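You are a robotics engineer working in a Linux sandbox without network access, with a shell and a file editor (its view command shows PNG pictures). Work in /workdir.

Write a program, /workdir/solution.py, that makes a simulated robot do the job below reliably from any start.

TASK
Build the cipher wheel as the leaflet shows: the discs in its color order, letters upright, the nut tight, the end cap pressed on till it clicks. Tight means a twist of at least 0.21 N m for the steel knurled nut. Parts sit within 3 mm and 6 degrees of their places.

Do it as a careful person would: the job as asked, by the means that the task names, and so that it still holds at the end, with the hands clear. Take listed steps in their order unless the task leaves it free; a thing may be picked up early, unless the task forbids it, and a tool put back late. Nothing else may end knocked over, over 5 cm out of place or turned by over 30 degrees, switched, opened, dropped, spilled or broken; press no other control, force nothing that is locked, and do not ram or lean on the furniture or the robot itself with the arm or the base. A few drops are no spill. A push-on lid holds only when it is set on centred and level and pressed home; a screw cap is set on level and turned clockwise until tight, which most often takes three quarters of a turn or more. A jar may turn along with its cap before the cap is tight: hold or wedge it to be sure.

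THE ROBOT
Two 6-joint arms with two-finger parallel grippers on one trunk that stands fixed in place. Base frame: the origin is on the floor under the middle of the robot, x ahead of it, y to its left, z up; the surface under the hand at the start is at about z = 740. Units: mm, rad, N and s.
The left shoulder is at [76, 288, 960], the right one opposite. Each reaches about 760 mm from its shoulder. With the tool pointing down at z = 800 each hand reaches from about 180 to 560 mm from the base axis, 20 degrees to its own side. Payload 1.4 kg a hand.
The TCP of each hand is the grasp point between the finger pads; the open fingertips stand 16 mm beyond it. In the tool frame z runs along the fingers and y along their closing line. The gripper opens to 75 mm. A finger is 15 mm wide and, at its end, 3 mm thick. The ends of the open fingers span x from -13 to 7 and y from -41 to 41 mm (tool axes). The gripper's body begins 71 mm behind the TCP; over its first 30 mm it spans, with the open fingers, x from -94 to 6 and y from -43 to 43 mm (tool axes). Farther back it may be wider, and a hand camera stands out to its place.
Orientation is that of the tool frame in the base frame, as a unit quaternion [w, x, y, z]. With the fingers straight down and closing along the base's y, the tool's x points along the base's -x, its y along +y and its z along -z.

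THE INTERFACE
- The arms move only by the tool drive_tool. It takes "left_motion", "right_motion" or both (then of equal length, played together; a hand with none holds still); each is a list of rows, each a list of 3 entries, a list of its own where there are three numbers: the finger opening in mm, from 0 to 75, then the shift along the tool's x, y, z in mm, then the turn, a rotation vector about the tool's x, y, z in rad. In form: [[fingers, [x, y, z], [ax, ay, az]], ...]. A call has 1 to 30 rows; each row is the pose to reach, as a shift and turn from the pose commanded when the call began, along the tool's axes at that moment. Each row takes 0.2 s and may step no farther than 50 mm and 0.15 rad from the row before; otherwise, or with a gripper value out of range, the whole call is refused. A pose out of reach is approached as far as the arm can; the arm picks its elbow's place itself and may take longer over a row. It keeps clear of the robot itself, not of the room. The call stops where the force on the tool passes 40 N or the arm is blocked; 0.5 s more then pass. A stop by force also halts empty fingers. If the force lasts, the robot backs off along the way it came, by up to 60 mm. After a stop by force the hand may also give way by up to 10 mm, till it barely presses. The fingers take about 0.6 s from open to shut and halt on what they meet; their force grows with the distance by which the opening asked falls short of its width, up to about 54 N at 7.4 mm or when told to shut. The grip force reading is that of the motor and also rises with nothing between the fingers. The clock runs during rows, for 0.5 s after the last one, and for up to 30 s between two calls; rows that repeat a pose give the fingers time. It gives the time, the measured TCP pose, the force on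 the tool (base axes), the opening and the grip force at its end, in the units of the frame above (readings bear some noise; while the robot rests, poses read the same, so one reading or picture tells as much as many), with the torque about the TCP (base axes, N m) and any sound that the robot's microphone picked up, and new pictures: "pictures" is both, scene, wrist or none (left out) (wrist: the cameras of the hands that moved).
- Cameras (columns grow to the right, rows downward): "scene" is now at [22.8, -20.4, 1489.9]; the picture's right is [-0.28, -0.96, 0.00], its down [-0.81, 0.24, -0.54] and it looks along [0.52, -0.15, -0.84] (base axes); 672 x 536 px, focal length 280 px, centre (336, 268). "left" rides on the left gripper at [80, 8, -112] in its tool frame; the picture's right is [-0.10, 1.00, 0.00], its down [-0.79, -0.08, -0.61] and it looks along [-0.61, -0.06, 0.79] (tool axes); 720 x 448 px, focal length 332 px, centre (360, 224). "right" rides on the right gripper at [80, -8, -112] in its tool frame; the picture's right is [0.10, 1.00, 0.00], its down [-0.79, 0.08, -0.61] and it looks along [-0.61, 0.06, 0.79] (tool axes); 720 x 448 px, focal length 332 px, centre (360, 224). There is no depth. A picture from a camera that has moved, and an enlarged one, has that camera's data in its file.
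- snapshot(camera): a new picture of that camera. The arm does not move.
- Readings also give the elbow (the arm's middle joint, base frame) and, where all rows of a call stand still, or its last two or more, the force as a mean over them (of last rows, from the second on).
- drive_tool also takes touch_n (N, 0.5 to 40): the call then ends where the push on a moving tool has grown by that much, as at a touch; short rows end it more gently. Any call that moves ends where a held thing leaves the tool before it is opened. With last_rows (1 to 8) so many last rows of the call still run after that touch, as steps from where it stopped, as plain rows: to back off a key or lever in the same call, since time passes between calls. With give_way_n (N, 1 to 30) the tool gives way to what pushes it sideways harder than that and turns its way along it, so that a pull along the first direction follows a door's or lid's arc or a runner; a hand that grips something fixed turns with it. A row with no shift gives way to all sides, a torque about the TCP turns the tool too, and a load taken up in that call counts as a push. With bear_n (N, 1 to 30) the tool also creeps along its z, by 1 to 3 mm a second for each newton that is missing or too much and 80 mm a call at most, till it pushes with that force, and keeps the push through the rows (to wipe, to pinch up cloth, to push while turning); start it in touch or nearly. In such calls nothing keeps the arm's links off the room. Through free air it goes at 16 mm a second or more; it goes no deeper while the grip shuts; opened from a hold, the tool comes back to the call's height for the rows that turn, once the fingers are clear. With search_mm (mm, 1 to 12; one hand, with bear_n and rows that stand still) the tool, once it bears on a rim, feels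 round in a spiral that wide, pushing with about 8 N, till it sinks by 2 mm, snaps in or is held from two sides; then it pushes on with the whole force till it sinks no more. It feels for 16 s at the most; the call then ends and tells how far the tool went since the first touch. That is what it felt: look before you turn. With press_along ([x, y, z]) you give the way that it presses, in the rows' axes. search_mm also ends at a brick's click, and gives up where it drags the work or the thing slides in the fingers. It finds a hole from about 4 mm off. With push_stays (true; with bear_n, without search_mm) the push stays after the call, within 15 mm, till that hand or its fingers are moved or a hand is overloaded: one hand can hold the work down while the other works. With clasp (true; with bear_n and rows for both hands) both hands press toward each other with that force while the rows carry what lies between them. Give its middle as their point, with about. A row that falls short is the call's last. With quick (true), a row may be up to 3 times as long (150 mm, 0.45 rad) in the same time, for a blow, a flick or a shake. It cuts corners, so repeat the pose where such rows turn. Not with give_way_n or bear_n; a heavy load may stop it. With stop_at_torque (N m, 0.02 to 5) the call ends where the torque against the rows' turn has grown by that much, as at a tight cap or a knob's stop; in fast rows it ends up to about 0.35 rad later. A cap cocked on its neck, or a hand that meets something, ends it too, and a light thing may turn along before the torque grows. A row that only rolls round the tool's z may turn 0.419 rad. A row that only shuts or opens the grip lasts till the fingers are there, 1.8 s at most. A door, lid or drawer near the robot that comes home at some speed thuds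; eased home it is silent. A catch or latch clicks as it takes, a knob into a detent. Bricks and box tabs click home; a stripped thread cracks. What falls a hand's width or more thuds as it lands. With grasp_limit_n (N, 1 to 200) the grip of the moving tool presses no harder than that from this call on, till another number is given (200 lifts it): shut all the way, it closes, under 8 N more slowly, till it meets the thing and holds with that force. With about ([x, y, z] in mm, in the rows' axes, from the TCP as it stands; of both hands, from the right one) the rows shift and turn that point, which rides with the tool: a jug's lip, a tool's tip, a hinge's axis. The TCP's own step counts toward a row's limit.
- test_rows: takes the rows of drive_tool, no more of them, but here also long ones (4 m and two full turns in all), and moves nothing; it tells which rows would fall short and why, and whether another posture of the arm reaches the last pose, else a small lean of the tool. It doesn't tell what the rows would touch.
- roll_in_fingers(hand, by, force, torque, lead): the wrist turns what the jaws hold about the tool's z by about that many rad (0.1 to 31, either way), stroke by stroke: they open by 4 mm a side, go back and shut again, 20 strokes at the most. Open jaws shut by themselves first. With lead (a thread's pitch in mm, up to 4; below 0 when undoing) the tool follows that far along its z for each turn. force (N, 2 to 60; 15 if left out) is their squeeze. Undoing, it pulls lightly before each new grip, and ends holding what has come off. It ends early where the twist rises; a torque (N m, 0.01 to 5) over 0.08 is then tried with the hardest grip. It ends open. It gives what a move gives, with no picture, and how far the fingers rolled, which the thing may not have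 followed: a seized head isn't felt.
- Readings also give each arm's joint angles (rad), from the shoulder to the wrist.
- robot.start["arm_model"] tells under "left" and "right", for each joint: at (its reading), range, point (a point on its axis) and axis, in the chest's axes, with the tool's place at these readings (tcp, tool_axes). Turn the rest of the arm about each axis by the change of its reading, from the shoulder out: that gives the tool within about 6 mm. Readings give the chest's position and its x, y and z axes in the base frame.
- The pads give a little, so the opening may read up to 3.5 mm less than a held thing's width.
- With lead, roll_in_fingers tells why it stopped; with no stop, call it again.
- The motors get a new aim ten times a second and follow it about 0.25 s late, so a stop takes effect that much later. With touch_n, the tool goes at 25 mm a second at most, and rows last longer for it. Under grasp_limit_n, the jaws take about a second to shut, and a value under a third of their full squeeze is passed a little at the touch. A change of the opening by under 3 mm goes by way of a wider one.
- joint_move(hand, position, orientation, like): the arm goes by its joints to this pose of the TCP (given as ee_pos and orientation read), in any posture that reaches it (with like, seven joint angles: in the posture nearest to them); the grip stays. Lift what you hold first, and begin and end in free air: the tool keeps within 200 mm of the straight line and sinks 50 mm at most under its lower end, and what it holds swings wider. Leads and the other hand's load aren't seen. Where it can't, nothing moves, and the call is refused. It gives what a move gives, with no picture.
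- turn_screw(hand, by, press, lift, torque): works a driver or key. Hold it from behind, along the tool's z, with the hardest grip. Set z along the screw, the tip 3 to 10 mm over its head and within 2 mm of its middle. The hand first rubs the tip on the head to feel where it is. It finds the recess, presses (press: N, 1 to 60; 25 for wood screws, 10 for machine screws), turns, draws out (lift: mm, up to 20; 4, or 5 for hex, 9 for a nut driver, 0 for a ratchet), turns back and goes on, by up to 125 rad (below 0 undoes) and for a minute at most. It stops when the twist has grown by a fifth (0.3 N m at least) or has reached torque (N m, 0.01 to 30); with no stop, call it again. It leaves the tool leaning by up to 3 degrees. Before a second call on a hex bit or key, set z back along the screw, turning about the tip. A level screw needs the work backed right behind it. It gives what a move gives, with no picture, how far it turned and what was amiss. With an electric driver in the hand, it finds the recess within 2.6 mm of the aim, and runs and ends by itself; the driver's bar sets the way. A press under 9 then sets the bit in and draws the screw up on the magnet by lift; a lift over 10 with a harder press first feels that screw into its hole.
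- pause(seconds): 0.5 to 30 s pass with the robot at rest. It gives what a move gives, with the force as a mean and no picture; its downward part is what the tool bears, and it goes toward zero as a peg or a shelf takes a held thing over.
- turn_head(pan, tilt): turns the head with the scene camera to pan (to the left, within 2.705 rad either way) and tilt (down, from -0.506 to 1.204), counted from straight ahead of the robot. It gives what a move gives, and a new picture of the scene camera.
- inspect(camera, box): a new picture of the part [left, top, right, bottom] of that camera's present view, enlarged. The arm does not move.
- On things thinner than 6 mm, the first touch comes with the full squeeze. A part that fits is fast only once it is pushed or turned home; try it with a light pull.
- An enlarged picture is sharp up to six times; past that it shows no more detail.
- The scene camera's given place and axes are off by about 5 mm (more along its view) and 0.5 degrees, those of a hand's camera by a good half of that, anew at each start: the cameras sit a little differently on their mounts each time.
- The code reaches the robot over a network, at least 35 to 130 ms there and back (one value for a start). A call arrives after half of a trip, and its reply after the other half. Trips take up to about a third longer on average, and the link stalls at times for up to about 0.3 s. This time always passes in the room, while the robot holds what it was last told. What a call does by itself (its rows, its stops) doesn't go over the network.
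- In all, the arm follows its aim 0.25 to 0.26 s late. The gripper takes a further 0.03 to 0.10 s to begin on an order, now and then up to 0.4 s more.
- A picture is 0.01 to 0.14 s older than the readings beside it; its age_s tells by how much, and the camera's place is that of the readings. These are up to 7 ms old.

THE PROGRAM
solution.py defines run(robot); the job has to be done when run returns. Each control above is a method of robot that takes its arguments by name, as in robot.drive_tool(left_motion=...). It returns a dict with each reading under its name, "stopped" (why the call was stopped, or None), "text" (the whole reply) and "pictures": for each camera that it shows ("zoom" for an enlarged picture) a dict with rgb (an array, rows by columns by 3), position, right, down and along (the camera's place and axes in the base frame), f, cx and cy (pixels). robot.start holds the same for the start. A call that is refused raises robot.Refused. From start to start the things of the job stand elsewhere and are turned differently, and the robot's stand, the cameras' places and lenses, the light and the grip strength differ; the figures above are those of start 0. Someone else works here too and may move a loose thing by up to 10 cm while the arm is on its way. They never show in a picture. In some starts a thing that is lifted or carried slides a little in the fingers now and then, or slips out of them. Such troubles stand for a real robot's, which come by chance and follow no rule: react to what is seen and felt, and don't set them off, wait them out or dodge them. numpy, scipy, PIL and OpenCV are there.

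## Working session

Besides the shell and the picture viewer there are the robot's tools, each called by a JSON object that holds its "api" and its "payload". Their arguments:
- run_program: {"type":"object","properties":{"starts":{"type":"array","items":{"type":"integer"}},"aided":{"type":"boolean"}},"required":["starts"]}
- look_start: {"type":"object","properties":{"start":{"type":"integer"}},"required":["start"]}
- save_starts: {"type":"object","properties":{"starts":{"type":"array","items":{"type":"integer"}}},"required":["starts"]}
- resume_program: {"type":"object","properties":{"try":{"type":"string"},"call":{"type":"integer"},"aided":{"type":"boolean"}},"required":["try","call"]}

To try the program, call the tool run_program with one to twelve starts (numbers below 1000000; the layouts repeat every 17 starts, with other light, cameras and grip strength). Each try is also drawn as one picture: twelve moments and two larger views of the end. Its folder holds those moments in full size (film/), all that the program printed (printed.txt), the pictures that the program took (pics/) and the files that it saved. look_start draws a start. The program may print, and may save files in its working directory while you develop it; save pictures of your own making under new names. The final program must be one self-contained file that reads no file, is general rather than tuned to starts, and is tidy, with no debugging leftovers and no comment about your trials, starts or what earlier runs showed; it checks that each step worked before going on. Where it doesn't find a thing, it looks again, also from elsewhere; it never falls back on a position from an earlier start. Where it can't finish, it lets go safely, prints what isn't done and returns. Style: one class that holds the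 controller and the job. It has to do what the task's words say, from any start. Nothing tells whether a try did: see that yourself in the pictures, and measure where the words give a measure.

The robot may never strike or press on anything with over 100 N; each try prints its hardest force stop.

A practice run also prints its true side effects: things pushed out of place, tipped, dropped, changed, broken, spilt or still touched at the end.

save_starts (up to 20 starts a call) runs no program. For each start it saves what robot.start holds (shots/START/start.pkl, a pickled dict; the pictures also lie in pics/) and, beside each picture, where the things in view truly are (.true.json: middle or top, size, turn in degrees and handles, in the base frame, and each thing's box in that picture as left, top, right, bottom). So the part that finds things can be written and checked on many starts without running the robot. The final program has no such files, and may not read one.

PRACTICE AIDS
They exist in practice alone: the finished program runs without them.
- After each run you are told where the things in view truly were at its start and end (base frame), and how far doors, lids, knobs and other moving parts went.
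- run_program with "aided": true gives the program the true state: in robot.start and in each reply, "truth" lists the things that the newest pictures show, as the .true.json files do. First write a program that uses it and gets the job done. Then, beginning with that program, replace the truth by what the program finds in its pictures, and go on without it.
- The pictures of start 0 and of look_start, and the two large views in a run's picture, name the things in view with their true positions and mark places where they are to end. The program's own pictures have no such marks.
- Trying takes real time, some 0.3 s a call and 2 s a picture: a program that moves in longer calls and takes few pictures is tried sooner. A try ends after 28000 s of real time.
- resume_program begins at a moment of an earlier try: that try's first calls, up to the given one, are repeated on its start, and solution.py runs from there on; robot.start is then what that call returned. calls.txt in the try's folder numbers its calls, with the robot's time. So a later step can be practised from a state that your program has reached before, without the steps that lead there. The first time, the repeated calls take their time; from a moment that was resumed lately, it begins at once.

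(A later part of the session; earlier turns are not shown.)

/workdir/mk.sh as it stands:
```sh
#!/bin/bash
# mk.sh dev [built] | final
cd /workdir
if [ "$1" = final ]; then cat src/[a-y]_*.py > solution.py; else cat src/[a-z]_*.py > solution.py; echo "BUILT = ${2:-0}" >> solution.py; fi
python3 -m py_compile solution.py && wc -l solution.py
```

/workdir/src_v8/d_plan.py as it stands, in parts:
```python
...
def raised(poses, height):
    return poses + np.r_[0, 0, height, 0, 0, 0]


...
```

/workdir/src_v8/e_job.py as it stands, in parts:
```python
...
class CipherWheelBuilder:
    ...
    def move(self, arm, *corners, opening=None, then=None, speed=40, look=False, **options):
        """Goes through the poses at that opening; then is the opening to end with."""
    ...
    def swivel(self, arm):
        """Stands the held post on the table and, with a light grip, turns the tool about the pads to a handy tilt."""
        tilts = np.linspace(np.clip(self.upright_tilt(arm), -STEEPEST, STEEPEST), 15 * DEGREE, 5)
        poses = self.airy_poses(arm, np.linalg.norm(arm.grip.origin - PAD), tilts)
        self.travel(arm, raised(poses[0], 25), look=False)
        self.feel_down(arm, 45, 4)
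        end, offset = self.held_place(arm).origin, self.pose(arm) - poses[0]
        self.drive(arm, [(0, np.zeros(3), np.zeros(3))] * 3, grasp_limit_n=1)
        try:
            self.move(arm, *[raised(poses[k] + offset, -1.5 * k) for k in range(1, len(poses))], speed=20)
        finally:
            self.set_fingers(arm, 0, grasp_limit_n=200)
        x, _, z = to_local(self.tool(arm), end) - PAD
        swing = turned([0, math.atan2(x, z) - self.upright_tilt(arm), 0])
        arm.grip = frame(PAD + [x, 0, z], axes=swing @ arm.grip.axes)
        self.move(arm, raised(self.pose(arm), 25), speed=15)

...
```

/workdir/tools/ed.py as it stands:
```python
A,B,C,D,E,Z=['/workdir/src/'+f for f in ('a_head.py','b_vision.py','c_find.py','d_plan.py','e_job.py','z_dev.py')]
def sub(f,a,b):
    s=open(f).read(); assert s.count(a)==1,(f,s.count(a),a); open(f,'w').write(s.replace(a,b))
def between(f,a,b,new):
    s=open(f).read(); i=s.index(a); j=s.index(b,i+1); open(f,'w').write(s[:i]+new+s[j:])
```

```bash
cd /workdir && cat src/d_plan.py && cat src/z_dev.py
```

```text
# ---------------------------------------------------------------- planning

def axes_of(poses):
    return Rotation.from_euler("ZXY", poses[..., [3, 5, 4]] * [1, 1, -1]).as_matrix() * [-1, 1, -1]


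def raised(poses, height):
    return poses + np.r_[0, 0, height, 0, 0, 0]


def shoulder_of(arm):
    return np.array([60, 300 * arm.side, 960]) + arm.shift


def radius_of(arm, points):
    return np.linalg.norm((points - shoulder_of(arm))[..., :2], axis=-1)


def bearing_of(arm, point):
    x, y, _ = point - shoulder_of(arm)
    return math.atan2(y, x)


def pose_of(arm, tool):
    yaw, side, tilt = Rotation.from_matrix(tool.axes * [-1, 1, -1]).as_euler("ZXY") * [1, 1, -1]
    bearing = bearing_of(arm, tool.origin)
    return np.r_[tool.origin, bearing + wrapped(yaw - bearing), tilt, side]


def reach_margin(arm, poses):
    """How far the poses are from the joints' limits and from the robot's body; below zero they are out of reach."""
    upper, fore, crank = 264.0, math.hypot(245, 60), math.atan2(60, 245)
    axes = arm.lean.T @ axes_of(poses)
    x, _, z = np.moveaxis(axes, -1, 0)
    wrist = poses[:, :3] - shoulder_of(arm) - 166.3 * z - 44 * x
    radius, outward = np.hypot(wrist[:, 0], wrist[:, 1]), unit(wrist * [1, 1, 0])
    pitch = np.arctan2(-z[:, 2], (z * outward).sum(1))
    out, up = radius - 20 - 74 * np.cos(pitch), wrist[:, 2] + 74 * np.sin(pitch)
    span = np.hypot(out, up)
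    shoulder = np.arctan2(out, up) - np.arccos(np.clip((upper ** 2 + span ** 2 - fore ** 2) / (2 * upper * span), -1, 1))
    elbow = math.pi + crank - np.arccos(np.clip((upper ** 2 + fore ** 2 - span ** 2) / (2 * upper * fore), -1, 1))
    under = -outward * np.sin(pitch)[:, None] - UP * np.cos(pitch)[:, None]
    roll = np.arctan2((np.cross(under, x) * z).sum(1), (under * x).sum(1))
    angles = np.minimum.reduce([1.536 - abs(pitch + math.pi / 2 - shoulder - elbow), 2.059 - abs(roll), 3.054 - elbow])
    hand = poses[:, None, :3] + HAND @ np.swapaxes(axes, 1, 2)
    stand = (hand - arm.shift - [STAND_FRONT, 0, STAND_TOP])[..., [0, 2]].max(2).min(1)
    column = np.maximum(((hand - shoulder_of(arm)) * outward[:, None]).sum(2) - 55, hand[..., 2] - 1030).min(1)
    near = np.minimum(radius_of(arm, poses[:, :3]) - 150, poses[:, 0] - arm.shift[0] - 135)
    return np.minimum.reduce([505 - span, 200 * angles, near, stand, column])


def clearance(poses, obstacles, opening, held=(), grip=None):
    """For each pose, the least distance from the obstacle points to the hand and to the solids that it holds."""
    load = np.linalg.norm(grip.origin) + math.hypot(*held[0].size) if held else 0
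    near = (obstacles > np.r_[poses[:, :2].min(0) - 230, poses[:, 2].min() - max(80, load + 30)]).all(1)
    near &= (obstacles[:, :2] < poses[:, :2].max(0) + 230).all(1)
    axes = np.float32(axes_of(poses))
    local = np.float32(obstacles[near]) @ axes - np.float32(poses[:, None, :3]) @ axes
    x, y, z = local[..., 0], abs(local[..., 1]), local[..., 2]
    close = np.nonzero((abs(x) < 140) & (y < max(95, load)) & (z < max(45, load + 30)))
    x, y, z = x[close], y[close], z[close]
    finger_front = np.minimum(0.67 * z - 18.5, 1.5 * z + 13)
    finger_side = opening / 2 + np.maximum(6.2 - 0.2 * z, 2.5 - 0.46 * z)
    distances = [
        box_distance(np.maximum(0.8 * (finger_front - x), x - 7), np.maximum(opening / 2 - y, y - finger_side),
                     abs(z + 25) - 41),
        box_distance(abs(x + 43) - 51, y - 45, abs(z + 163) - 97),
        box_distance(abs(x - 59) - 53, y - 32, abs(z + 122) - 28)]
    if held:
        local = np.float32(to_local(grip, local[close]))
        distances += [solid_distance(solid, local) for solid in held]
    room = np.full(len(poses), 99, np.float32)
    np.minimum.at(room, close[0], np.minimum.reduce(distances))
    return room


def holding_poses(point, yaws, tilts, pad=PAD):
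    """Tool poses, by tilt and yaw, with the pads on the upright through the point and the fingertips level with it."""
    angles = grid(tilts, yaws)
    poses = np.c_[np.zeros((len(angles), 3)), angles[:, ::-1], np.zeros(len(angles))]
    axes = axes_of(poses)
    poses[:, :3] = point - axes @ pad * [1, 1, 0] - (axes[:, 2] @ FINGERTIPS.T).min(1)[:, None] * UP
    return poses


def gripping_poses(part, place, yaws, tilts, offset):
    """Tool poses, by tilt and yaw, that hold the part at that place, ahead of its middle by the offset."""
    axis = place.axes[:, 2]
    points = to_world(place, np.outer(np.cos(np.subtract(yaws, yaw_of(place))), [offset, 0, 0]) + part.tip * UP)
    points += 6.5 * (1 - axis[2]) * (axis - UP)
    return holding_poses(np.tile(points, (len(tilts), 1)), yaws, tilts)


def holding_costs(arm, poses, rise, opening, obstacles, tilt_counts=True):
    """What speaks against coming down by rise to each pose: the arm's limits, the tilt and things close by."""
    margin = np.minimum(reach_margin(arm, poses), reach_margin(arm, raised(poses, rise)))
    roll = wrapped(poses[:, 3] - bearing_of(arm, poses[:, :3].mean(0)))
    costs = 3 * shortfall(margin, 25) + 0.3 * roll ** 2
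    costs += tilt_counts * (poses[:, 4] / np.where(poses[:, 4] < 0, 0.12, 0.35)) ** 2
    possible = margin > 3
    if possible.any():
        room = np.min([clearance(raised(poses[possible], z), obstacles, opening) for z in (0, rise / 2, rise)], axis=0)
        costs[possible] += 10 * shortfall(room, 12) + 20 * shortfall(room, 4)
    return np.where(possible, costs, np.inf)


def viewing_costs(poses, point):
    """What speaks against looking at the point from each pose: the robot's stand may be in the way."""
    margin = past_stand(poses[:, :3] + axes_of(poses) @ CAMERA, point)
    return np.where(margin > 4, 10 * shortfall(margin, 22), np.inf)


def stride(steps):
    """The length of steps between poses, with turns counted as the time that they take."""
    return np.maximum(np.linalg.norm(steps[..., :3], axis=-1), 320 * np.linalg.norm(steps[..., 3:], axis=-1))


def route_points(start, goal, scatter, random):
    """Poses to pass through: straight above the way, scattered about it, and backed out of both its ends."""
    shares = np.r_[np.repeat([0, 0.3, 0.7, 1], 4), random.random(100)][:, None]
    vias = start + shares * (goal - start)
    vias[:, 2] = max(start[2], goal[2]) + np.r_[np.tile([0, 30, 70, 120], 4), 170 * random.random(100) ** 2 - 40]
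    vias[:, 2] = np.maximum(vias[:, 2], min(start[2], goal[2]))
    vias[16:, [0, 1, 3]] += random.normal(size=(100, 3)) * [scatter, scatter, scatter / 400]
    return np.vstack([vias] + [end - np.r_[back * axes_of(end)[:, 2], 0, 0, 0] for end in (start, goal) for back in (50, 110)])


def plan_route(arm, start, goal, obstacles, random):
    """Up to two poses on the way from start to goal that keep the way short, within reach and clear of things."""
    held = arm.held.solids if arm.held else ()

    def cost_of(first, last):
        length = stride(last - first)
        poses = np.linspace(first, last, int(length / 14) + 2)
        room = clearance(poses, obstacles, arm.held.width if held else arm.opening, held, arm.grip)
        trouble = 30 * shortfall(room, 28) + 200 * shortfall(room, 6) + 100 * shortfall(reach_margin(arm, poses), 5)
        return length * (1 + trouble.mean())

    routes = [(cost_of(start, goal), [])]
    if routes[0][0] < 1.1 * stride(goal - start) + 10:
        return []
    for scatter in (60, 90, 120):
        vias = route_points(start, goal, scatter, random)
        vias = vias[reach_margin(arm, vias) > 0]
        outward = np.array([cost_of(start, via) for via in vias])
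        inward = np.array([cost_of(via, goal) for via in vias])
        routes += [(cost + 10, [via]) for cost, via in zip(outward + inward, vias)]
        for i, k in product(np.argsort(outward + stride(goal - vias))[:9], np.argsort(inward + stride(vias - start))[:9]):
            routes.append((outward[i] + cost_of(vias[i], vias[k]) + inward[k] + 20, [vias[i], vias[k]]))
        cost, best = min(routes, key=lambda route: route[0])
        if cost < 2 * stride(goal - start) + 600:
            break
    return best


def eased(corners, speed):
    """Poses one row apart through the corners, slow at both ends and at sharp bends."""
    poses, steps = [], np.diff(corners, axis=0)
    bends = (unit(steps[:-1, :3]) * unit(steps[1:, :3])).sum(1) < 0.85
    for corner, step, slow_in, slow_out in zip(corners, steps, np.r_[True, bends], np.r_[bends, True]):
        for count in range(1, 100):
            pace = np.ones(count)
            pace[0], pace[-1] = (0.5 if slow_in else 1), (0.4 if slow_out else 1)
            if pace.sum() * speed >= stride(step):
                break
        poses += [corner + share * step for share in np.cumsum(pace) / pace.sum()]
    return np.array(poses)


# ================================================================ development logging
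import pickle, time, traceback, copy, os
np.set_printoptions(precision=1, suppress=True, linewidth=200)
DEV = SimpleNamespace(n=0, t=0.0, truth=[], b=None, pics={}, cpu=time.process_time())
def log(*a):
    with open('log.txt', 'a') as f: print('%3d %5.1f' % (DEV.n, DEV.t), *a, file=f)
def dump(name, obj):
    with open(name, 'ab') as f: pickle.dump(obj, f)
class Proxy:
    def __init__(s, robot): s.r = robot; s.start = robot.start; s.Refused = robot.Refused; s.keep('start', {}, robot.start)
    def keep(s, name, kw, r):
        DEV.t = r.get('t', DEV.t)
        if r.get('truth'): DEV.truth = r['truth']
        dump('log.pkl', (DEV.n, name, {k: v for k, v in r.items() if k != 'pictures'}, kw))
        if name == 'drive_tool':
            h = 'left' if 'left_motion' in kw else 'right'
            extra = [l for l in r['text'].split('\n') if not l.startswith(('t:', 'left_', 'right_', 'chest', 'head pan', 'stops so far', 'stopped', 'truth')) and 'joints allow' not in l]
            st = r['stopped']
            if st and 'changed by as much' in st: st = 'TOUCH ' + st[11:17]
            opts = {k: v for k, v in kw.items() if k in ('touch_n', 'search_mm', 'stop_at_torque')}
            log('     drive', h[0], len(kw[h + '_motion']), opts or '', np.array(r[h + '_ee_pos']), 'gap', r[h + '_finger_gap'], 'F', r[h + '_force'], 'M', r[h + '_moment'], st or '', [e[:200] for e in extra] or '')
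    def __getattr__(s, name):
        def call(**kw):
            r = getattr(s.r, name)(**kw); DEV.n += 1; s.keep(name, kw, r); return r
        return call
def pack(view):
    key = hash(view.rgb[::16, ::16].tobytes())
    if key not in DEV.pics:
        DEV.pics[key] = 'v%03d_%d.png' % (DEV.n, len(DEV.pics)); os.makedirs('views', exist_ok=True)
        cv2.imwrite('views/' + DEV.pics[key], np.uint8(view.rgb[..., ::-1] * 255 + .5), [cv2.IMWRITE_PNG_COMPRESSION, 1])
    return dict(file=DEV.pics[key], origin=view.origin.copy(), axes=view.axes.copy(), focal=view.focal, centre=view.centre, clear=np.packbits(view.clear), screens=[[plain(list(a)), b] for a, b in view.screens])
def plain(x):
    if isinstance(x, Solid): return ('Solid', tuple(x))
    if isinstance(x, (list, tuple)): return [plain(v) for v in x]
    return copy.deepcopy(x)
def spy(name, describe):
    inner = globals()[name]
    def outer(view, *a, **k):
        a += tuple(k.values()); t = time.process_time(); r = inner(view, *a)
        dump('views.pkl', (DEV.n, name, pack(view), [plain(v) for v in a if not isinstance(v, np.ndarray) or v.size < 50], plain(r), DEV.truth))
        log('   ', name, describe(r, *a), '%.1fs' % (time.process_time() - t))
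        return r
    globals()[name] = outer
def deg(v): return np.degrees(v)
for nm in ('locate_foot',): spy(nm, lambda r, s, g, *a: 'm %.2f e %.2f q %.2f d %s yaw %.1f lean %s' % (r.match, r.edges, r.quality, r.origin - g.origin, deg(wrapped(yaw_of(r) - yaw_of(g))), deg(r.axes[:2, 2])))
spy('locate_fallen_post', lambda r, g, *a: 'm %.2f from %s to %s axis %s true %s' % (r.match, to_world(g, POST_MIDDLE), to_world(r, POST_MIDDLE), r.axes[:, 2] * 100, truth_of('brass post')))
spy('locate', lambda r, s, g, *a: '%s m %.2f q %.2f d %s yaw %.1f lean %s' % (s[0].colour, r.match, r.quality, r.origin - g.origin, deg(wrapped(yaw_of(r) - yaw_of(g))), deg(r.axes[:2, 2])))
spy('fit_held', lambda r, t, s, g, d: '%s m %.2f q %.2f d %s rot %s' % ('SLID' if r.slid else '', r.match, r.quality, (r.origin - g.origin) @ t.axes, deg(Rotation.from_matrix(r.axes @ g.axes.T).as_rotvec() @ t.axes)))
spy('fit_held_post', lambda r, t, s, g, d: '%s q %.2f d %s rot %s' % ('SLID' if r.slid else '', r.quality, (r.origin - g.origin) @ t.axes, deg(Rotation.from_matrix(r.axes @ g.axes.T).as_rotvec() @ t.axes)))
spy('fit_fingertips', lambda r, t, g: 'q %.2f %s' % (r.quality, to_local(t, r.origin)))
spy('showing', lambda r, *a: '%.2f' % r)
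spy('search_table', lambda r, s, *a: s[0].colour + ' ' + ' '.join('%.2f@%d,%d' % (p.match, *p.origin[:2]) for p in sorted(r, key=lambda p: -p.match)[:2]))
def true_of(name, near):
    key = {'nut': 'knurled', 'first post': 'brass post', 'second post': 'brass post'}.get(name, name.replace(' disc', ' cipher'))
    c = [t for t in DEV.truth if key in t['name']]
    return min(c, key=lambda t: np.linalg.norm(np.subtract(t['centre'], near))) if c else None
def trace(name, after=None):
    inner = getattr(CipherWheelBuilder, name)
    def outer(self, *a, **k):
        names = [getattr(v, 'name') for v in a if hasattr(v, 'name')]
        if not after: log('==' if name in ('add', 'tighten', 'get_ready', 'survey', 'relay', 'back_off') else ' -', name, *names)
        try: r = inner(self, *a, **k)
        except RuntimeError as e:
            if not getattr(e, 'told', 0): log('!!', name, e); e.told = 1
            raise
        if after: after(self, r, *a, **k)
        return r
    setattr(CipherWheelBuilder, name, outer)
def after_sight(self, r, arm, thing, *a, **k):
    if arm.held and thing is self.foot:
        est = self.held_place(arm).origin - self.seat_of(arm.held, 0).origin
        h, f = true_of(arm.held.name, self.held_place(arm).origin + 50 * UP), true_of('foot', 0)
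        if h and f:
            y = f['yaw'] * DEGREE; y = yaw_of(self.foot.place) + wrapped(y - yaw_of(self.foot.place), math.pi)
            tr = np.subtract(h['centre'], f['centre']) - arm.held.x * np.array([math.cos(y), math.sin(y), 0]); tr[2] = h['foot_top_z'][0] - TABLE
            mid = to_world(self.held_place(arm), max(s.high for s in arm.held.solids) / 2 * UP) - self.seat_of(arm.held, 0).origin; mid[2] = est[2]
            log('    OVER est', est, 'true', tr, 'tilt', h['tilt'], 'ERR', mid - tr)
        else: log('    OVER est', est)
def after_plan(self, r, *a):
    log('    plan', r and '%s cost %.1f tilt %.0f take yaw %.0f' % (r.arm.name, r.cost, deg(r.take[4]), deg(r.take[3])))
for name in ('add', 'tighten', 'get_ready', 'survey', 'relay', 'back_off', 'calibrate', 'grasp', 'put_down', 'line_up', 'lower_in', 'release', 'twist_tight', 'press_cap', 'confirm_seated', 'look_at', 'peek'): trace(name)
trace('plan_putting', lambda s, r, *a: log('    put yaw', r and (round(deg(r.yaw)), round(float(r.cost), 1)))); trace('sight', after_sight); trace('plan_transfer', after_plan)
trace('depth_error', lambda s, r, *a: log('    depth error', r))
trace('plan_site', lambda s, r: log('    site', r[0].origin, 'from', s.foot.place.origin, [t.name for t in r[1]]))
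trace('plan_strokes', lambda s, r: log('    strokes', r.arm.name, deg([r.tilt, r.first, r.last])))
trace('measure_errors', lambda s, r, arm: log('    lean', deg(Rotation.from_matrix(r[0]).as_rotvec()), 'shift', r[1]))
def run(robot):
    try:
        b = CipherWheelBuilder(Proxy(robot))
        if BUILT:
            b.built = [*b.discs, *b.posts, b.bridge, b.nut][:BUILT]
            for p in b.posts:
                if p in b.built: p.slot = None
            b.update_models()
            inner = b.add; b.add = lambda part: None if part in b.built else inner(part)
            b.plan_site = lambda: (b.foot.place, [])
        HOOK(b)
        b.build()
    except Exception:
        log(traceback.format_exc()); print(traceback.format_exc()[-600:])
    log('END cpu %.0f' % (time.process_time() - DEV.cpu))
def truth_of(key): return [(t['centre'], t['tilt'], t['yaw']) for t in DEV.truth if key in t['name']]
spy('find_swung_post', lambda r, t, g: 'ends %.2f alpha %.1f' % (r.match, deg(math.atan2(*(-r.axes[:, 2] @ t.axes)[[0, 2]]))))
for name in ('right_post', 'swivel', 'lay_down', 'has_landed_well', 'require', 'fetch'): trace(name)
for name in ('swivel', 'right_post'): trace(name, lambda s, r, arm: log('    hangs at', deg(s.upright_tilt(arm)), 'tool tilt', deg(s.pose(arm)[4]), truth_of('brass post')))
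def drop_test(b, drops):
    """Opens the fingers on purpose for two rows: name -> list of (move since the grasp, share of its rows)."""
    inner, count = b.drive, {}
    def drive(arm, rows, *a, **k):
        for other in b.arms:
            if not other.held: count[other.name] = 0
        todo = arm.held and drops.get(arm.held.name)
        if todo:
            if count[arm.name] == todo[0][0]:
                at = min(int(todo.pop(0)[1] * len(rows)), len(rows) - 1)
                rows = list(rows) + [rows[-1]] * 3
                rows[at:at + 2] = [(arm.held.width + 12, *r[1:]) for r in rows[at:at + 2]]
                log('EXP drop', arm.held.name, at, len(rows))
            count[arm.name] += 1
        return inner(arm, rows, *a, **k)
    b.drive = drive
def HOOK(b):
    start = int(os.getcwd().split('start')[-1])
    if start in DROPS: drop_test(b, DROPS[start])
    if 3000 <= start < 4000:
        b.discs = []; b.update_models()
        inner = b.add; b.add = lambda part: inner(part) if part in b.posts else None
        b.tighten = lambda: None
DROPS = {3000: {'first post': [(1, .3)], 'second post': [(0, .7)]},
         3001: {'first post': [(1, .5)], 'second post': [(1, .2)]},
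         3003: {'first post': [(1, .1)], 'second post': [(1, .4)]},
         3004: {'first post': [(1, .7)]},
         3005: {'second post': [(1, .4)]},
         3006: {'first post': [(1, .4)]}}
```

```bash
cd /workdir && python3 - <<'EOF'
exec(open('tools/ed.py').read())
sub(E, """            self.move(arm, *[raised(poses[k] + offset, -1.5 * k) for k in range(1, len(poses))], speed=20)
""", """            self.move(arm, *[raised(pose + offset, -4 - k) for k, pose in enumerate(poses)], speed=20)
""")
EOF
./mk.sh dev
```

```text
1971 solution.py
```

{"api": "run_program", "payload": {"starts": [102,103,104,105,106,107,108,109], "aided": true}}

```text
start 102: the program ran to its end; ended at 1037 s after 349 calls; force stops 0; side effects: none; picture: runs/032_start102/film.png
truly, at the start (base frame, mm): green iron foot middle [563.0, -113.0, 810.0], turned -43.0 degrees; blue cipher disc middle [342.0, -312.0, 746.0], turned 98.0 degrees; yellow cipher disc middle [562.0, 109.0, 746.0], turned 169.0 degrees; red cipher disc middle [423.0, -38.0, 746.0], turned -57.0 degrees; white cipher disc middle [427.0, -309.0, 746.0], turned -28.0 degrees; purple cipher disc middle [533.0, 25.0, 746.0], turned -126.0 degrees; orange cipher disc middle [421.0, -176.0, 746.0], turned -170.0 degrees; teal cipher disc middle [483.0, 120.0, 746.0], turned -17.0 degrees; brass post middle [508.0, -255.0, 799.0], turned 97.0 degrees; brass post middle [513.0, -303.0, 799.0], turned 97.0 degrees; maple bridge middle [341.0, -152.0, 745.0], turned -104.0 degrees; steel knurled nut middle [349.0, 27.0, 747.0], turned 113.0 degrees; white end cap middle [378.0, 93.0, 750.0], turned 123.0 degrees; red stamp handle middle [360.0, 370.0, 768.0], turned -90.0 degrees;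 letter block middle [375.0, 500.0, 756.0], turned -90.0 degrees; letter frame middle [424.0, 370.0, 765.0], turned -90.0 degrees
truly, at the end (base frame, mm): green iron foot middle [418.0, -40.0, 810.0], turned -43.0 degrees; blue cipher disc middle [418.0, -40.0, 763.0], turned 94.0 degrees; yellow cipher disc middle [418.0, -40.0, 775.0], turned 156.0 degrees; red cipher disc middle [418.0, -40.0, 787.0], turned -80.0 degrees; white cipher disc middle [418.0, -40.0, 799.0], turned 78.0 degrees; purple cipher disc middle [418.0, -41.0, 811.0], turned -139.0 degrees; orange cipher disc middle [418.0, -40.0, 823.0], turned -174.0 degrees; teal cipher disc middle [418.0, -40.0, 835.0], turned -40.0 degrees; brass post middle [447.0, -67.0, 800.0], turned 60.0 degrees; brass post middle [389.0, -13.0, 800.0], turned 50.0 degrees; maple bridge middle [418.0, -41.0, 848.0], turned 137.0 degrees; steel knurled nut middle [418.0, -40.0, 860.0], turned 71.0 degrees; white end cap middle [418.0, -40.0, 881.0], turned 119.0 degrees; red stamp handle middle [360.0, 370.0, 768.0], turned -90.0 degrees; letter block middle [375.0, 500.0, 756.0], turned -90.0 degrees; cipher leaflet middle [459.0, -576.0, 873.0], turned -91.0 degrees
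truly, parts that move: crayon case lid turns from 0 (shut) to 115 (open) degrees: -0 at the start, -0 to -0 on the way, -0 at the end; hole punch lever turns from 0 (shut) to 27 (open) degrees: -0 at the start, -0 to -0 on the way, -0 at the end
Trying to put on the bridge: the fingers have not closed on the bridge.
Trying to press on the end cap: the end cap is not seen in its place.
Trying to press on the end cap: the end cap is not to be seen.
Trying to press on the end cap: the end cap is not where it was seen.
Trying to press on the end cap: the end cap is not where it was seen.
Trying to press on the end cap: the fingers have not closed on the end cap.
Trying to press on the end cap: the end cap is not where it was seen.
Trying to press on the end cap: the end cap does not stay in its place.
Not done: press on the end cap.

start 103: the program ran to its end; ended at 616 s after 210 calls; force stops 0; side effects: none; picture: runs/032_start103/film.png
truly, at the start (base frame, mm): green iron foot middle [358.0, 106.0, 810.0], turned -91.0 degrees; blue cipher disc middle [258.0, -101.0, 746.0], turned 61.0 degrees; yellow cipher disc middle [456.0, 332.0, 746.0], turned -151.0 degrees; red cipher disc middle [231.0, 96.0, 746.0], turned -101.0 degrees; white cipher disc middle [342.0, -38.0, 746.0], turned -135.0 degrees; purple cipher disc middle [444.0, 182.0, 746.0], turned 80.0 degrees; orange cipher disc middle [257.0, -6.0, 746.0], turned -60.0 degrees; teal cipher disc middle [348.0, 242.0, 746.0], turned 52.0 degrees; brass post middle [419.0, -33.0, 799.0], turned 83.0 degrees; brass post middle [413.0, -80.0, 799.0], turned 83.0 degrees; maple bridge middle [233.0, 199.0, 745.0], turned -72.0 degrees; steel knurled nut middle [257.0,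 300.0, 747.0], turned -38.0 degrees; white end cap middle [242.0, 408.0, 750.0], turned 129.0 degrees; post holder middle [416.0, -56.0, 748.0], turned -97.0 degrees; brass thumb nut middle [325.0, 394.0, 747.0], turned 90.0 degrees; letter block middle [380.0, 440.0, 756.0], turned -87.0 degrees
truly, at the end (base frame, mm): green iron foot middle [358.0, 107.0, 810.0], turned -91.0 degrees; blue cipher disc middle [358.0, 106.0, 763.0], turned 107.0 degrees; yellow cipher disc middle [358.0, 107.0, 775.0], turned -176.0 degrees; red cipher disc middle [358.0, 107.0, 787.0], turned -96.0 degrees; white cipher disc middle [358.0, 107.0, 799.0], turned -62.0 degrees; purple cipher disc middle [358.0, 106.0, 811.0], turned 65.0 degrees; orange cipher disc middle [358.0, 106.0, 823.0], turned -16.0 degrees; teal cipher disc middle [358.0, 106.0, 835.0], turned 27.0 degrees; brass post middle [359.0, 146.0, 800.0], turned 40.0 degrees; brass post middle [357.0, 66.0, 800.0], turned 139.0 degrees; maple bridge middle [358.0, 106.0, 848.0], turned -92.0 degrees; steel knurled nut middle [358.0, 107.0, 860.0], turned -61.0 degrees; white end cap middle [358.0, 107.0, 881.0], turned 14.0 degrees; cipher leaflet middle [359.0, -385.0, 873.0], turned -93.0 degrees; brass thumb nut middle [305.0, 448.0, 747.0], turned 90.0 degrees; brass thumb nut middle [325.0, 394.0, 747.0], turned 90.0 degrees
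truly, parts that move: hole punch lever turns from 0 (shut) to 27 (open) degrees: -0 at the start, -0 to -0 on the way, -0 at the end; crayon case lid turns from 0 (shut) to 115 (open) degrees: -0 at the start, -0 to -0 on the way, -0 at the end
The cipher wheel is built.

start 104: the program ran to its end; ended at 685 s after 239 calls; force stops 0; side effects: none; picture: runs/032_start104/film.png
truly, at the start (base frame, mm): green iron foot middle [548.0, -35.0, 810.0], turned -20.0 degrees; blue cipher disc middle [430.0, -152.0, 746.0], turned -30.0 degrees; yellow cipher disc middle [562.0, 246.0, 746.0], turned -174.0 degrees; red cipher disc middle [395.0, 252.0, 746.0], turned 173.0 degrees; white cipher disc middle [377.0, -59.0, 746.0], turned 4.0 degrees; purple cipher disc middle [589.0, 77.0, 746.0], turned 101.0 degrees; orange cipher disc middle [367.0, 84.0, 746.0], turned -177.0 degrees; teal cipher disc middle [411.0, 174.0, 746.0], turned 54.0 degrees; brass post middle [598.0, -134.0, 799.0], turned 75.0 degrees; brass post middle [585.0, -180.0, 799.0], turned 75.0 degrees; maple bridge middle [404.0, -230.0, 745.0], turned 178.0 degrees; steel knurled nut middle [445.0, 71.0, 747.0], turned 156.0 degrees; white end cap middle [503.0, 193.0, 750.0], turned -49.0 degrees; brass thumb nut middle [475.0, 294.0, 747.0], turned 90.0 degrees; brass thumb nut middle [455.0, 348.0, 747.0], turned 90.0 degrees; letter block middle [530.0, 340.0, 756.0], turned -87.0 degrees
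truly, at the end (base frame, mm): green iron foot middle [422.0, -27.0, 810.0], turned -21.0 degrees; blue cipher disc middle [422.0, -27.0, 763.0], turned -22.0 degrees; yellow cipher disc middle [422.0, -27.0, 775.0], turned 154.0 degrees; red cipher disc middle [422.0, -27.0, 787.0], turned 142.0 degrees; white cipher disc middle [422.0, -27.0, 799.0], turned -10.0 degrees; purple cipher disc middle [422.0, -27.0, 811.0], turned 100.0 degrees; orange cipher disc middle [422.0, -27.0, 823.0], turned -178.0 degrees; teal cipher disc middle [422.0, -27.0, 835.0], turned 23.0 degrees; brass post middle [385.0, -13.0, 800.0], turned 32.0 degrees; brass post middle [459.0, -41.0, 800.0], turned 44.0 degrees; maple bridge middle [422.0, -27.0, 848.0], turned 159.0 degrees; steel knurled nut middle [422.0, -27.0, 860.0], turned 107.0 degrees; white end cap middle [422.0, -27.0, 881.0], turned -60.0 degrees; red stamp handle middle [410.0, 470.0, 768.0], turned -90.0 degrees; cipher leaflet middle [466.0, -482.0, 873.0], turned -91.0 degrees; letter block middle [425.0, 600.0, 756.0], turned -90.0 degrees
truly, parts that move: hole punch lever turns from 0 (shut) to 27 (open) degrees: -0 at the start, -0 to -0 on the way, -0 at the end; crayon case lid turns from 0 (shut) to 115 (open) degrees: -0 at the start, -0 to -0 on the way, -0 at the end
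The cipher wheel is built.

start 105: the program ran to its end; ended at 804 s after 308 calls; force stops 0; side effects: none; picture: runs/032_start105/film.png
truly, at the start (base frame, mm): green iron foot middle [553.0, 46.0, 810.0], turned -24.0 degrees; blue cipher disc middle [355.0, -158.0, 746.0], turned 25.0 degrees; yellow cipher disc middle [325.0, 248.0, 746.0], turned 93.0 degrees; red cipher disc middle [424.0, 93.0, 746.0], turned -98.0 degrees; white cipher disc middle [537.0, -99.0, 746.0], turned -161.0 degrees; purple cipher disc middle [366.0, 170.0, 746.0], turned 69.0 degrees; orange cipher disc middle [440.0, -102.0, 746.0], turned -28.0 degrees; teal cipher disc middle [500.0, 181.0, 746.0], turned -15.0 degrees; brass post middle [438.0, 19.0, 799.0], turned 93.0 degrees; brass post middle [440.0, -29.0, 799.0], turned 93.0 degrees; maple bridge middle [346.0, -14.0, 745.0], turned -100.0 degrees; steel knurled nut middle [566.0, 298.0, 747.0], turned 120.0 degrees; white end cap middle [397.0, 287.0, 750.0], turned 85.0 degrees; post holder middle [439.0, -5.0, 748.0], turned -87.0 degrees; brass thumb nut middle [425.0, 344.0, 747.0], turned 90.0 degrees; cipher leaflet middle [447.0, -432.0, 873.0], turned -95.0 degrees
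truly, at the end (base frame, mm): green iron foot middle [488.0, 150.0, 810.0], turned -24.0 degrees; blue cipher disc middle [487.0, 150.0, 763.0], turned 44.0 degrees; yellow cipher disc middle [488.0, 150.0, 775.0], turned 93.0 degrees; red cipher disc middle [488.0, 150.0, 787.0], turned -158.0 degrees; white cipher disc middle [488.0, 151.0, 799.0], turned -132.0 degrees; purple cipher disc middle [488.0, 151.0, 811.0], turned 70.0 degrees; orange cipher disc middle [488.0, 150.0, 823.0], turned -27.0 degrees; teal cipher disc middle [488.0, 151.0, 835.0], turned -25.0 degrees; brass post middle [524.0, 134.0, 800.0], turned 110.0 degrees; brass post middle [451.0, 167.0, 800.0], turned 110.0 degrees; maple bridge middle [488.0, 151.0, 848.0], turned -25.0 degrees; steel knurled nut middle [488.0, 150.0, 860.0], turned 47.0 degrees; white end cap middle [488.0, 150.0, 881.0], turned 84.0 degrees; red stamp handle middle [360.0, 520.0, 768.0], turned -90.0 degrees; cipher leaflet middle [447.0, -432.0, 873.0], turned -95.0 degrees; brass thumb nut middle [405.0, 398.0, 747.0], turned 90.0 degrees
truly, parts that move: crayon case lid turns from 0 (shut) to 115 (open) degrees: -0 at the start, -0 to -0 on the way, -0 at the end; hole punch lever turns from 0 (shut) to 27 (open) degrees: -0 at the start, -0 to -0 on the way, -0 at the end
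The cipher wheel is built.

start 106: the program ran to its end; ended at 601 s after 212 calls; force stops 0; side effects: none; picture: runs/032_start106/film.png
truly, at the start (base frame, mm): green iron foot middle [403.0, 101.0, 810.0], turned 179.0 degrees; blue cipher disc middle [238.0, -113.0, 746.0], turned 87.0 degrees; yellow cipher disc middle [414.0, 255.0, 746.0], turned -176.0 degrees; red cipher disc middle [461.0, 372.0, 746.0], turned 97.0 degrees; white cipher disc middle [353.0, -102.0, 746.0], turned -141.0 degrees; purple cipher disc middle [277.0, 279.0, 746.0], turned 2.0 degrees; orange cipher disc middle [299.0, -14.0, 746.0], turned -21.0 degrees; teal cipher disc middle [223.0, 128.0, 746.0], turned 1.0 degrees; brass post middle [449.0, -31.0, 799.0], turned 108.0 degrees; brass post middle [463.0, -77.0, 799.0], turned 108.0 degrees; maple bridge middle [302.0, 91.0, 745.0], turned -87.0 degrees; steel knurled nut middle [314.0, 188.0, 747.0], turned 59.0 degrees; white end cap middle [403.0, 306.0, 750.0], turned 92.0 degrees; brass thumb nut middle [325.0, 394.0, 747.0], turned 90.0 degrees; post holder middle [456.0, -54.0, 748.0], turned -72.0 degrees; letter block middle [380.0, 440.0, 756.0], turned -87.0 degrees
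truly, at the end (base frame, mm): green iron foot middle [403.0, 101.0, 810.0], turned 178.0 degrees; blue cipher disc middle [403.0, 101.0, 763.0], turned 47.0 degrees; yellow cipher disc middle [403.0, 101.0, 775.0], turned -176.0 degrees; red cipher disc middle [403.0, 101.0, 787.0], turned 66.0 degrees; white cipher disc middle [403.0, 101.0, 799.0], turned 177.0 degrees; purple cipher disc middle [404.0, 101.0, 811.0], turned 20.0 degrees; orange cipher disc middle [403.0, 101.0, 823.0], turned -12.0 degrees; teal cipher disc middle [403.0, 101.0, 835.0], turned 10.0 degrees; brass post middle [443.0, 100.0, 800.0], turned 152.0 degrees; brass post middle [363.0, 103.0, 800.0], turned 94.0 degrees; maple bridge middle [403.0, 101.0, 848.0], turned -3.0 degrees; steel knurled nut middle [403.0, 101.0, 860.0], turned -31.0 degrees; white end cap middle [403.0, 101.0, 881.0], turned 72.0 degrees; cipher leaflet middle [328.0, -380.0, 873.0], turned -89.0 degrees; brass thumb nut middle [305.0, 448.0, 747.0], turned 90.0 degrees; red stamp handle middle [260.0, 570.0, 768.0], turned -90.0 degrees
truly, parts that move: hole punch lever turns from 0 (shut) to 27 (open) degrees: -0 at the start, -0 to -0 on the way, -0 at the end; crayon case lid turns from 0 (shut) to 115 (open) degrees: -0 at the start, -0 to -0 on the way, -0 at the end
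The cipher wheel is built.

start 107: the program ran to its end; ended at 632 s after 221 calls; force stops 0; side effects: none; picture: runs/032_start107/film.png
truly, at the start (base frame, mm): green iron foot middle [388.0, 24.0, 810.0], turned -125.0 degrees; blue cipher disc middle [357.0, -122.0, 746.0], turned 87.0 degrees; yellow cipher disc middle [488.0, 286.0, 746.0], turned 118.0 degrees; red cipher disc middle [330.0, 156.0, 746.0], turned 178.0 degrees; white cipher disc middle [504.0, 59.0, 746.0], turned 157.0 degrees; purple cipher disc middle [495.0, 187.0, 746.0], turned -7.0 degrees; orange cipher disc middle [287.0, -97.0, 746.0], turned 172.0 degrees; teal cipher disc middle [397.0, 153.0, 746.0], turned -86.0 degrees; brass post middle [447.0, -115.0, 799.0], turned 68.0 degrees; brass post middle [430.0, -160.0, 799.0], turned 68.0 degrees; maple bridge middle [276.0, 41.0, 745.0], turned 102.0 degrees; steel knurled nut middle [326.0, 308.0, 747.0], turned 136.0 degrees; white end cap middle [358.0, 237.0, 750.0], turned 29.0 degrees; brass thumb nut middle [375.0, 344.0, 747.0], turned 90.0 degrees; brass thumb nut middle [355.0, 398.0, 747.0], turned 90.0 degrees; letter block middle [430.0, 390.0, 756.0], turned -87.0 degrees
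truly, at the end (base frame, mm): green iron foot middle [388.0, 24.0, 810.0], turned -125.0 degrees; blue cipher disc middle [388.0, 24.0, 763.0], turned 131.0 degrees; yellow cipher disc middle [388.0, 24.0, 775.0], turned 87.0 degrees; red cipher disc middle [388.0, 24.0, 787.0], turned -178.0 degrees; white cipher disc middle [388.0, 24.0, 799.0], turned 157.0 degrees; purple cipher disc middle [388.0, 24.0, 811.0], turned -18.0 degrees; orange cipher disc middle [388.0, 24.0, 823.0], turned 180.0 degrees; teal cipher disc middle [388.0, 23.0, 835.0], turned -117.0 degrees; brass post middle [411.0, 56.0, 800.0], turned 105.0 degrees; brass post middle [365.0, -9.0, 800.0], turned 92.0 degrees; maple bridge middle [388.0, 23.0, 848.0], turned 54.0 degrees; steel knurled nut middle [388.0, 24.0, 860.0], turned 47.0 degrees; white end cap middle [388.0, 24.0, 881.0], turned -2.0 degrees; cipher leaflet middle [387.0, -421.0, 873.0], turned -92.0 degrees; red stamp handle middle [310.0, 520.0, 768.0], turned -90.0 degrees; brass thumb nut middle [355.0, 398.0, 747.0], turned 90.0 degrees
truly, parts that move: hole punch lever turns from 0 (shut) to 27 (open) degrees: -0 at the start, -0 to -0 on the way, -0 at the end; crayon case lid turns from 0 (shut) to 115 (open) degrees: -0 at the start, -0 to -0 on the way, -0 at the end
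The cipher wheel is built.

start 108: the program ran to its end; ended at 724 s after 237 calls; force stops 0; side effects: none; picture: runs/032_start108/film.png
truly, at the start (base frame, mm): green iron foot middle [520.0, -6.0, 810.0], turned -62.0 degrees; blue cipher disc middle [329.0, -223.0, 746.0], turned 96.0 degrees; yellow cipher disc middle [515.0, 191.0, 746.0], turned -105.0 degrees; red cipher disc middle [537.0, 305.0, 746.0], turned 106.0 degrees; white cipher disc middle [337.0, -151.0, 746.0], turned -89.0 degrees; purple cipher disc middle [491.0, 111.0, 746.0], turned 12.0 degrees; orange cipher disc middle [456.0, -204.0, 746.0], turned -94.0 degrees; teal cipher disc middle [395.0, 230.0, 746.0], turned -109.0 degrees; brass post middle [517.0, -132.0, 799.0], turned 101.0 degrees; brass post middle [526.0, -179.0, 799.0], turned 101.0 degrees; maple bridge middle [371.0, -27.0, 745.0], turned 98.0 degrees; steel knurled nut middle [390.0, 82.0, 747.0], turned 177.0 degrees; white end cap middle [324.0, -53.0, 750.0], turned -22.0 degrees; post holder middle [522.0, -156.0, 748.0], turned -79.0 degrees; red stamp handle middle [360.0, 470.0, 768.0], turned -90.0 degrees; letter frame middle [424.0, 470.0, 765.0], turned -90.0 degrees
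truly, at the end (base frame, mm): green iron foot middle [441.0, 1.0, 810.0], turned -63.0 degrees; blue cipher disc middle [440.0, 1.0, 763.0], turned 161.0 degrees; yellow cipher disc middle [441.0, 2.0, 775.0], turned -135.0 degrees; red cipher disc middle [441.0, 1.0, 787.0], turned 66.0 degrees; white cipher disc middle [441.0, 1.0, 799.0], turned -79.0 degrees; purple cipher disc middle [441.0, 1.0, 811.0], turned -17.0 degrees; orange cipher disc middle [441.0, 1.0, 823.0], turned -87.0 degrees; teal cipher disc middle [441.0, 1.0, 835.0], turned -147.0 degrees; brass post middle [423.0, 37.0, 800.0], turned -168.0 degrees; brass post middle [459.0, -34.0, 800.0], turned -168.0 degrees; maple bridge middle [441.0, 2.0, 848.0], turned 116.0 degrees; steel knurled nut middle [441.0, 1.0, 860.0], turned 110.0 degrees; white end cap middle [441.0, 1.0, 881.0], turned -24.0 degrees; red stamp handle middle [360.0, 470.0, 768.0], turned -90.0 degrees; cipher leaflet middle [437.0, -477.0, 873.0], turned -90.0 degrees; letter block middle [375.0, 600.0, 756.0], turned -90.0 degrees
truly, parts that move: crayon case lid turns from 0 (shut) to 115 (open) degrees: -0 at the start, -0 to -0 on the way, -0 at the end; hole punch lever turns from 0 (shut) to 27 (open) degrees: -0 at the start, -0 to -0 on the way, -0 at the end
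The cipher wheel is built.

start 109: the program ran to its end; ended at 736 s after 244 calls; force stops 0; side effects: none; picture: runs/032_start109/film.png
truly, at the start (base frame, mm): green iron foot middle [472.0, 4.0, 810.0], turned -88.0 degrees; blue cipher disc middle [462.0, -209.0, 746.0], turned 77.0 degrees; yellow cipher disc middle [512.0, 237.0, 746.0], turned 107.0 degrees; red cipher disc middle [426.0, 193.0, 746.0], turned -29.0 degrees; white cipher disc middle [408.0, -107.0, 746.0], turned 87.0 degrees; purple cipher disc middle [555.0, 2.0, 746.0], turned 93.0 degrees; orange cipher disc middle [352.0, -203.0, 746.0], turned -24.0 degrees; teal cipher disc middle [418.0, 116.0, 746.0], turned 100.0 degrees; brass post middle [554.0, -98.0, 799.0], turned 108.0 degrees; brass post middle [569.0, -144.0, 799.0], turned 108.0 degrees; maple bridge middle [351.0, 20.0, 745.0], turned 38.0 degrees; steel knurled nut middle [568.0, 135.0, 747.0], turned 138.0 degrees; white end cap middle [365.0, 213.0, 750.0], turned 125.0 degrees; red stamp handle middle [360.0, 470.0, 768.0], turned -90.0 degrees; letter block middle [375.0, 600.0, 756.0], turned -90.0 degrees; letter frame middle [424.0, 470.0, 765.0], turned -90.0 degrees
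truly, at the end (base frame, mm): green iron foot middle [453.0, 20.0, 810.0], turned -89.0 degrees; blue cipher disc middle [453.0, 20.0, 763.0], turned 146.0 degrees; yellow cipher disc middle [453.0, 20.0, 775.0], turned 91.0 degrees; red cipher disc middle [453.0, 20.0, 787.0], turned -35.0 degrees; white cipher disc middle [453.0, 20.0, 799.0], turned 91.0 degrees; purple cipher disc middle [453.0, 20.0, 811.0], turned 108.0 degrees; orange cipher disc middle [453.0, 20.0, 823.0], turned 65.0 degrees; teal cipher disc middle [453.0, 20.0, 835.0], turned 113.0 degrees; brass post middle [453.0, 60.0, 800.0], turned 172.0 degrees; brass post middle [453.0, -20.0, 800.0], turned -175.0 degrees; maple bridge middle [453.0, 20.0, 848.0], turned -91.0 degrees; steel knurled nut middle [453.0, 20.0, 860.0], turned 60.0 degrees; white end cap middle [453.0, 20.0, 881.0], turned 109.0 degrees; cipher leaflet middle [414.0, -481.0, 873.0], turned -91.0 degrees; red stamp handle middle [360.0, 470.0, 768.0], turned -90.0 degrees; brass thumb nut middle [405.0, 348.0, 747.0], turned 90.0 degrees
truly, parts that move: hole punch lever turns from 0 (shut) to 27 (open) degrees: -0 at the start, -0 to -0 on the way, -0 at the end; crayon case lid turns from 0 (shut) to 115 (open) degrees: -0 at the start, -0 to -0 on the way, -0 at the end
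Trying to put on the nut: the nut has slipped out of the fingers.
The cipher wheel is built.
```

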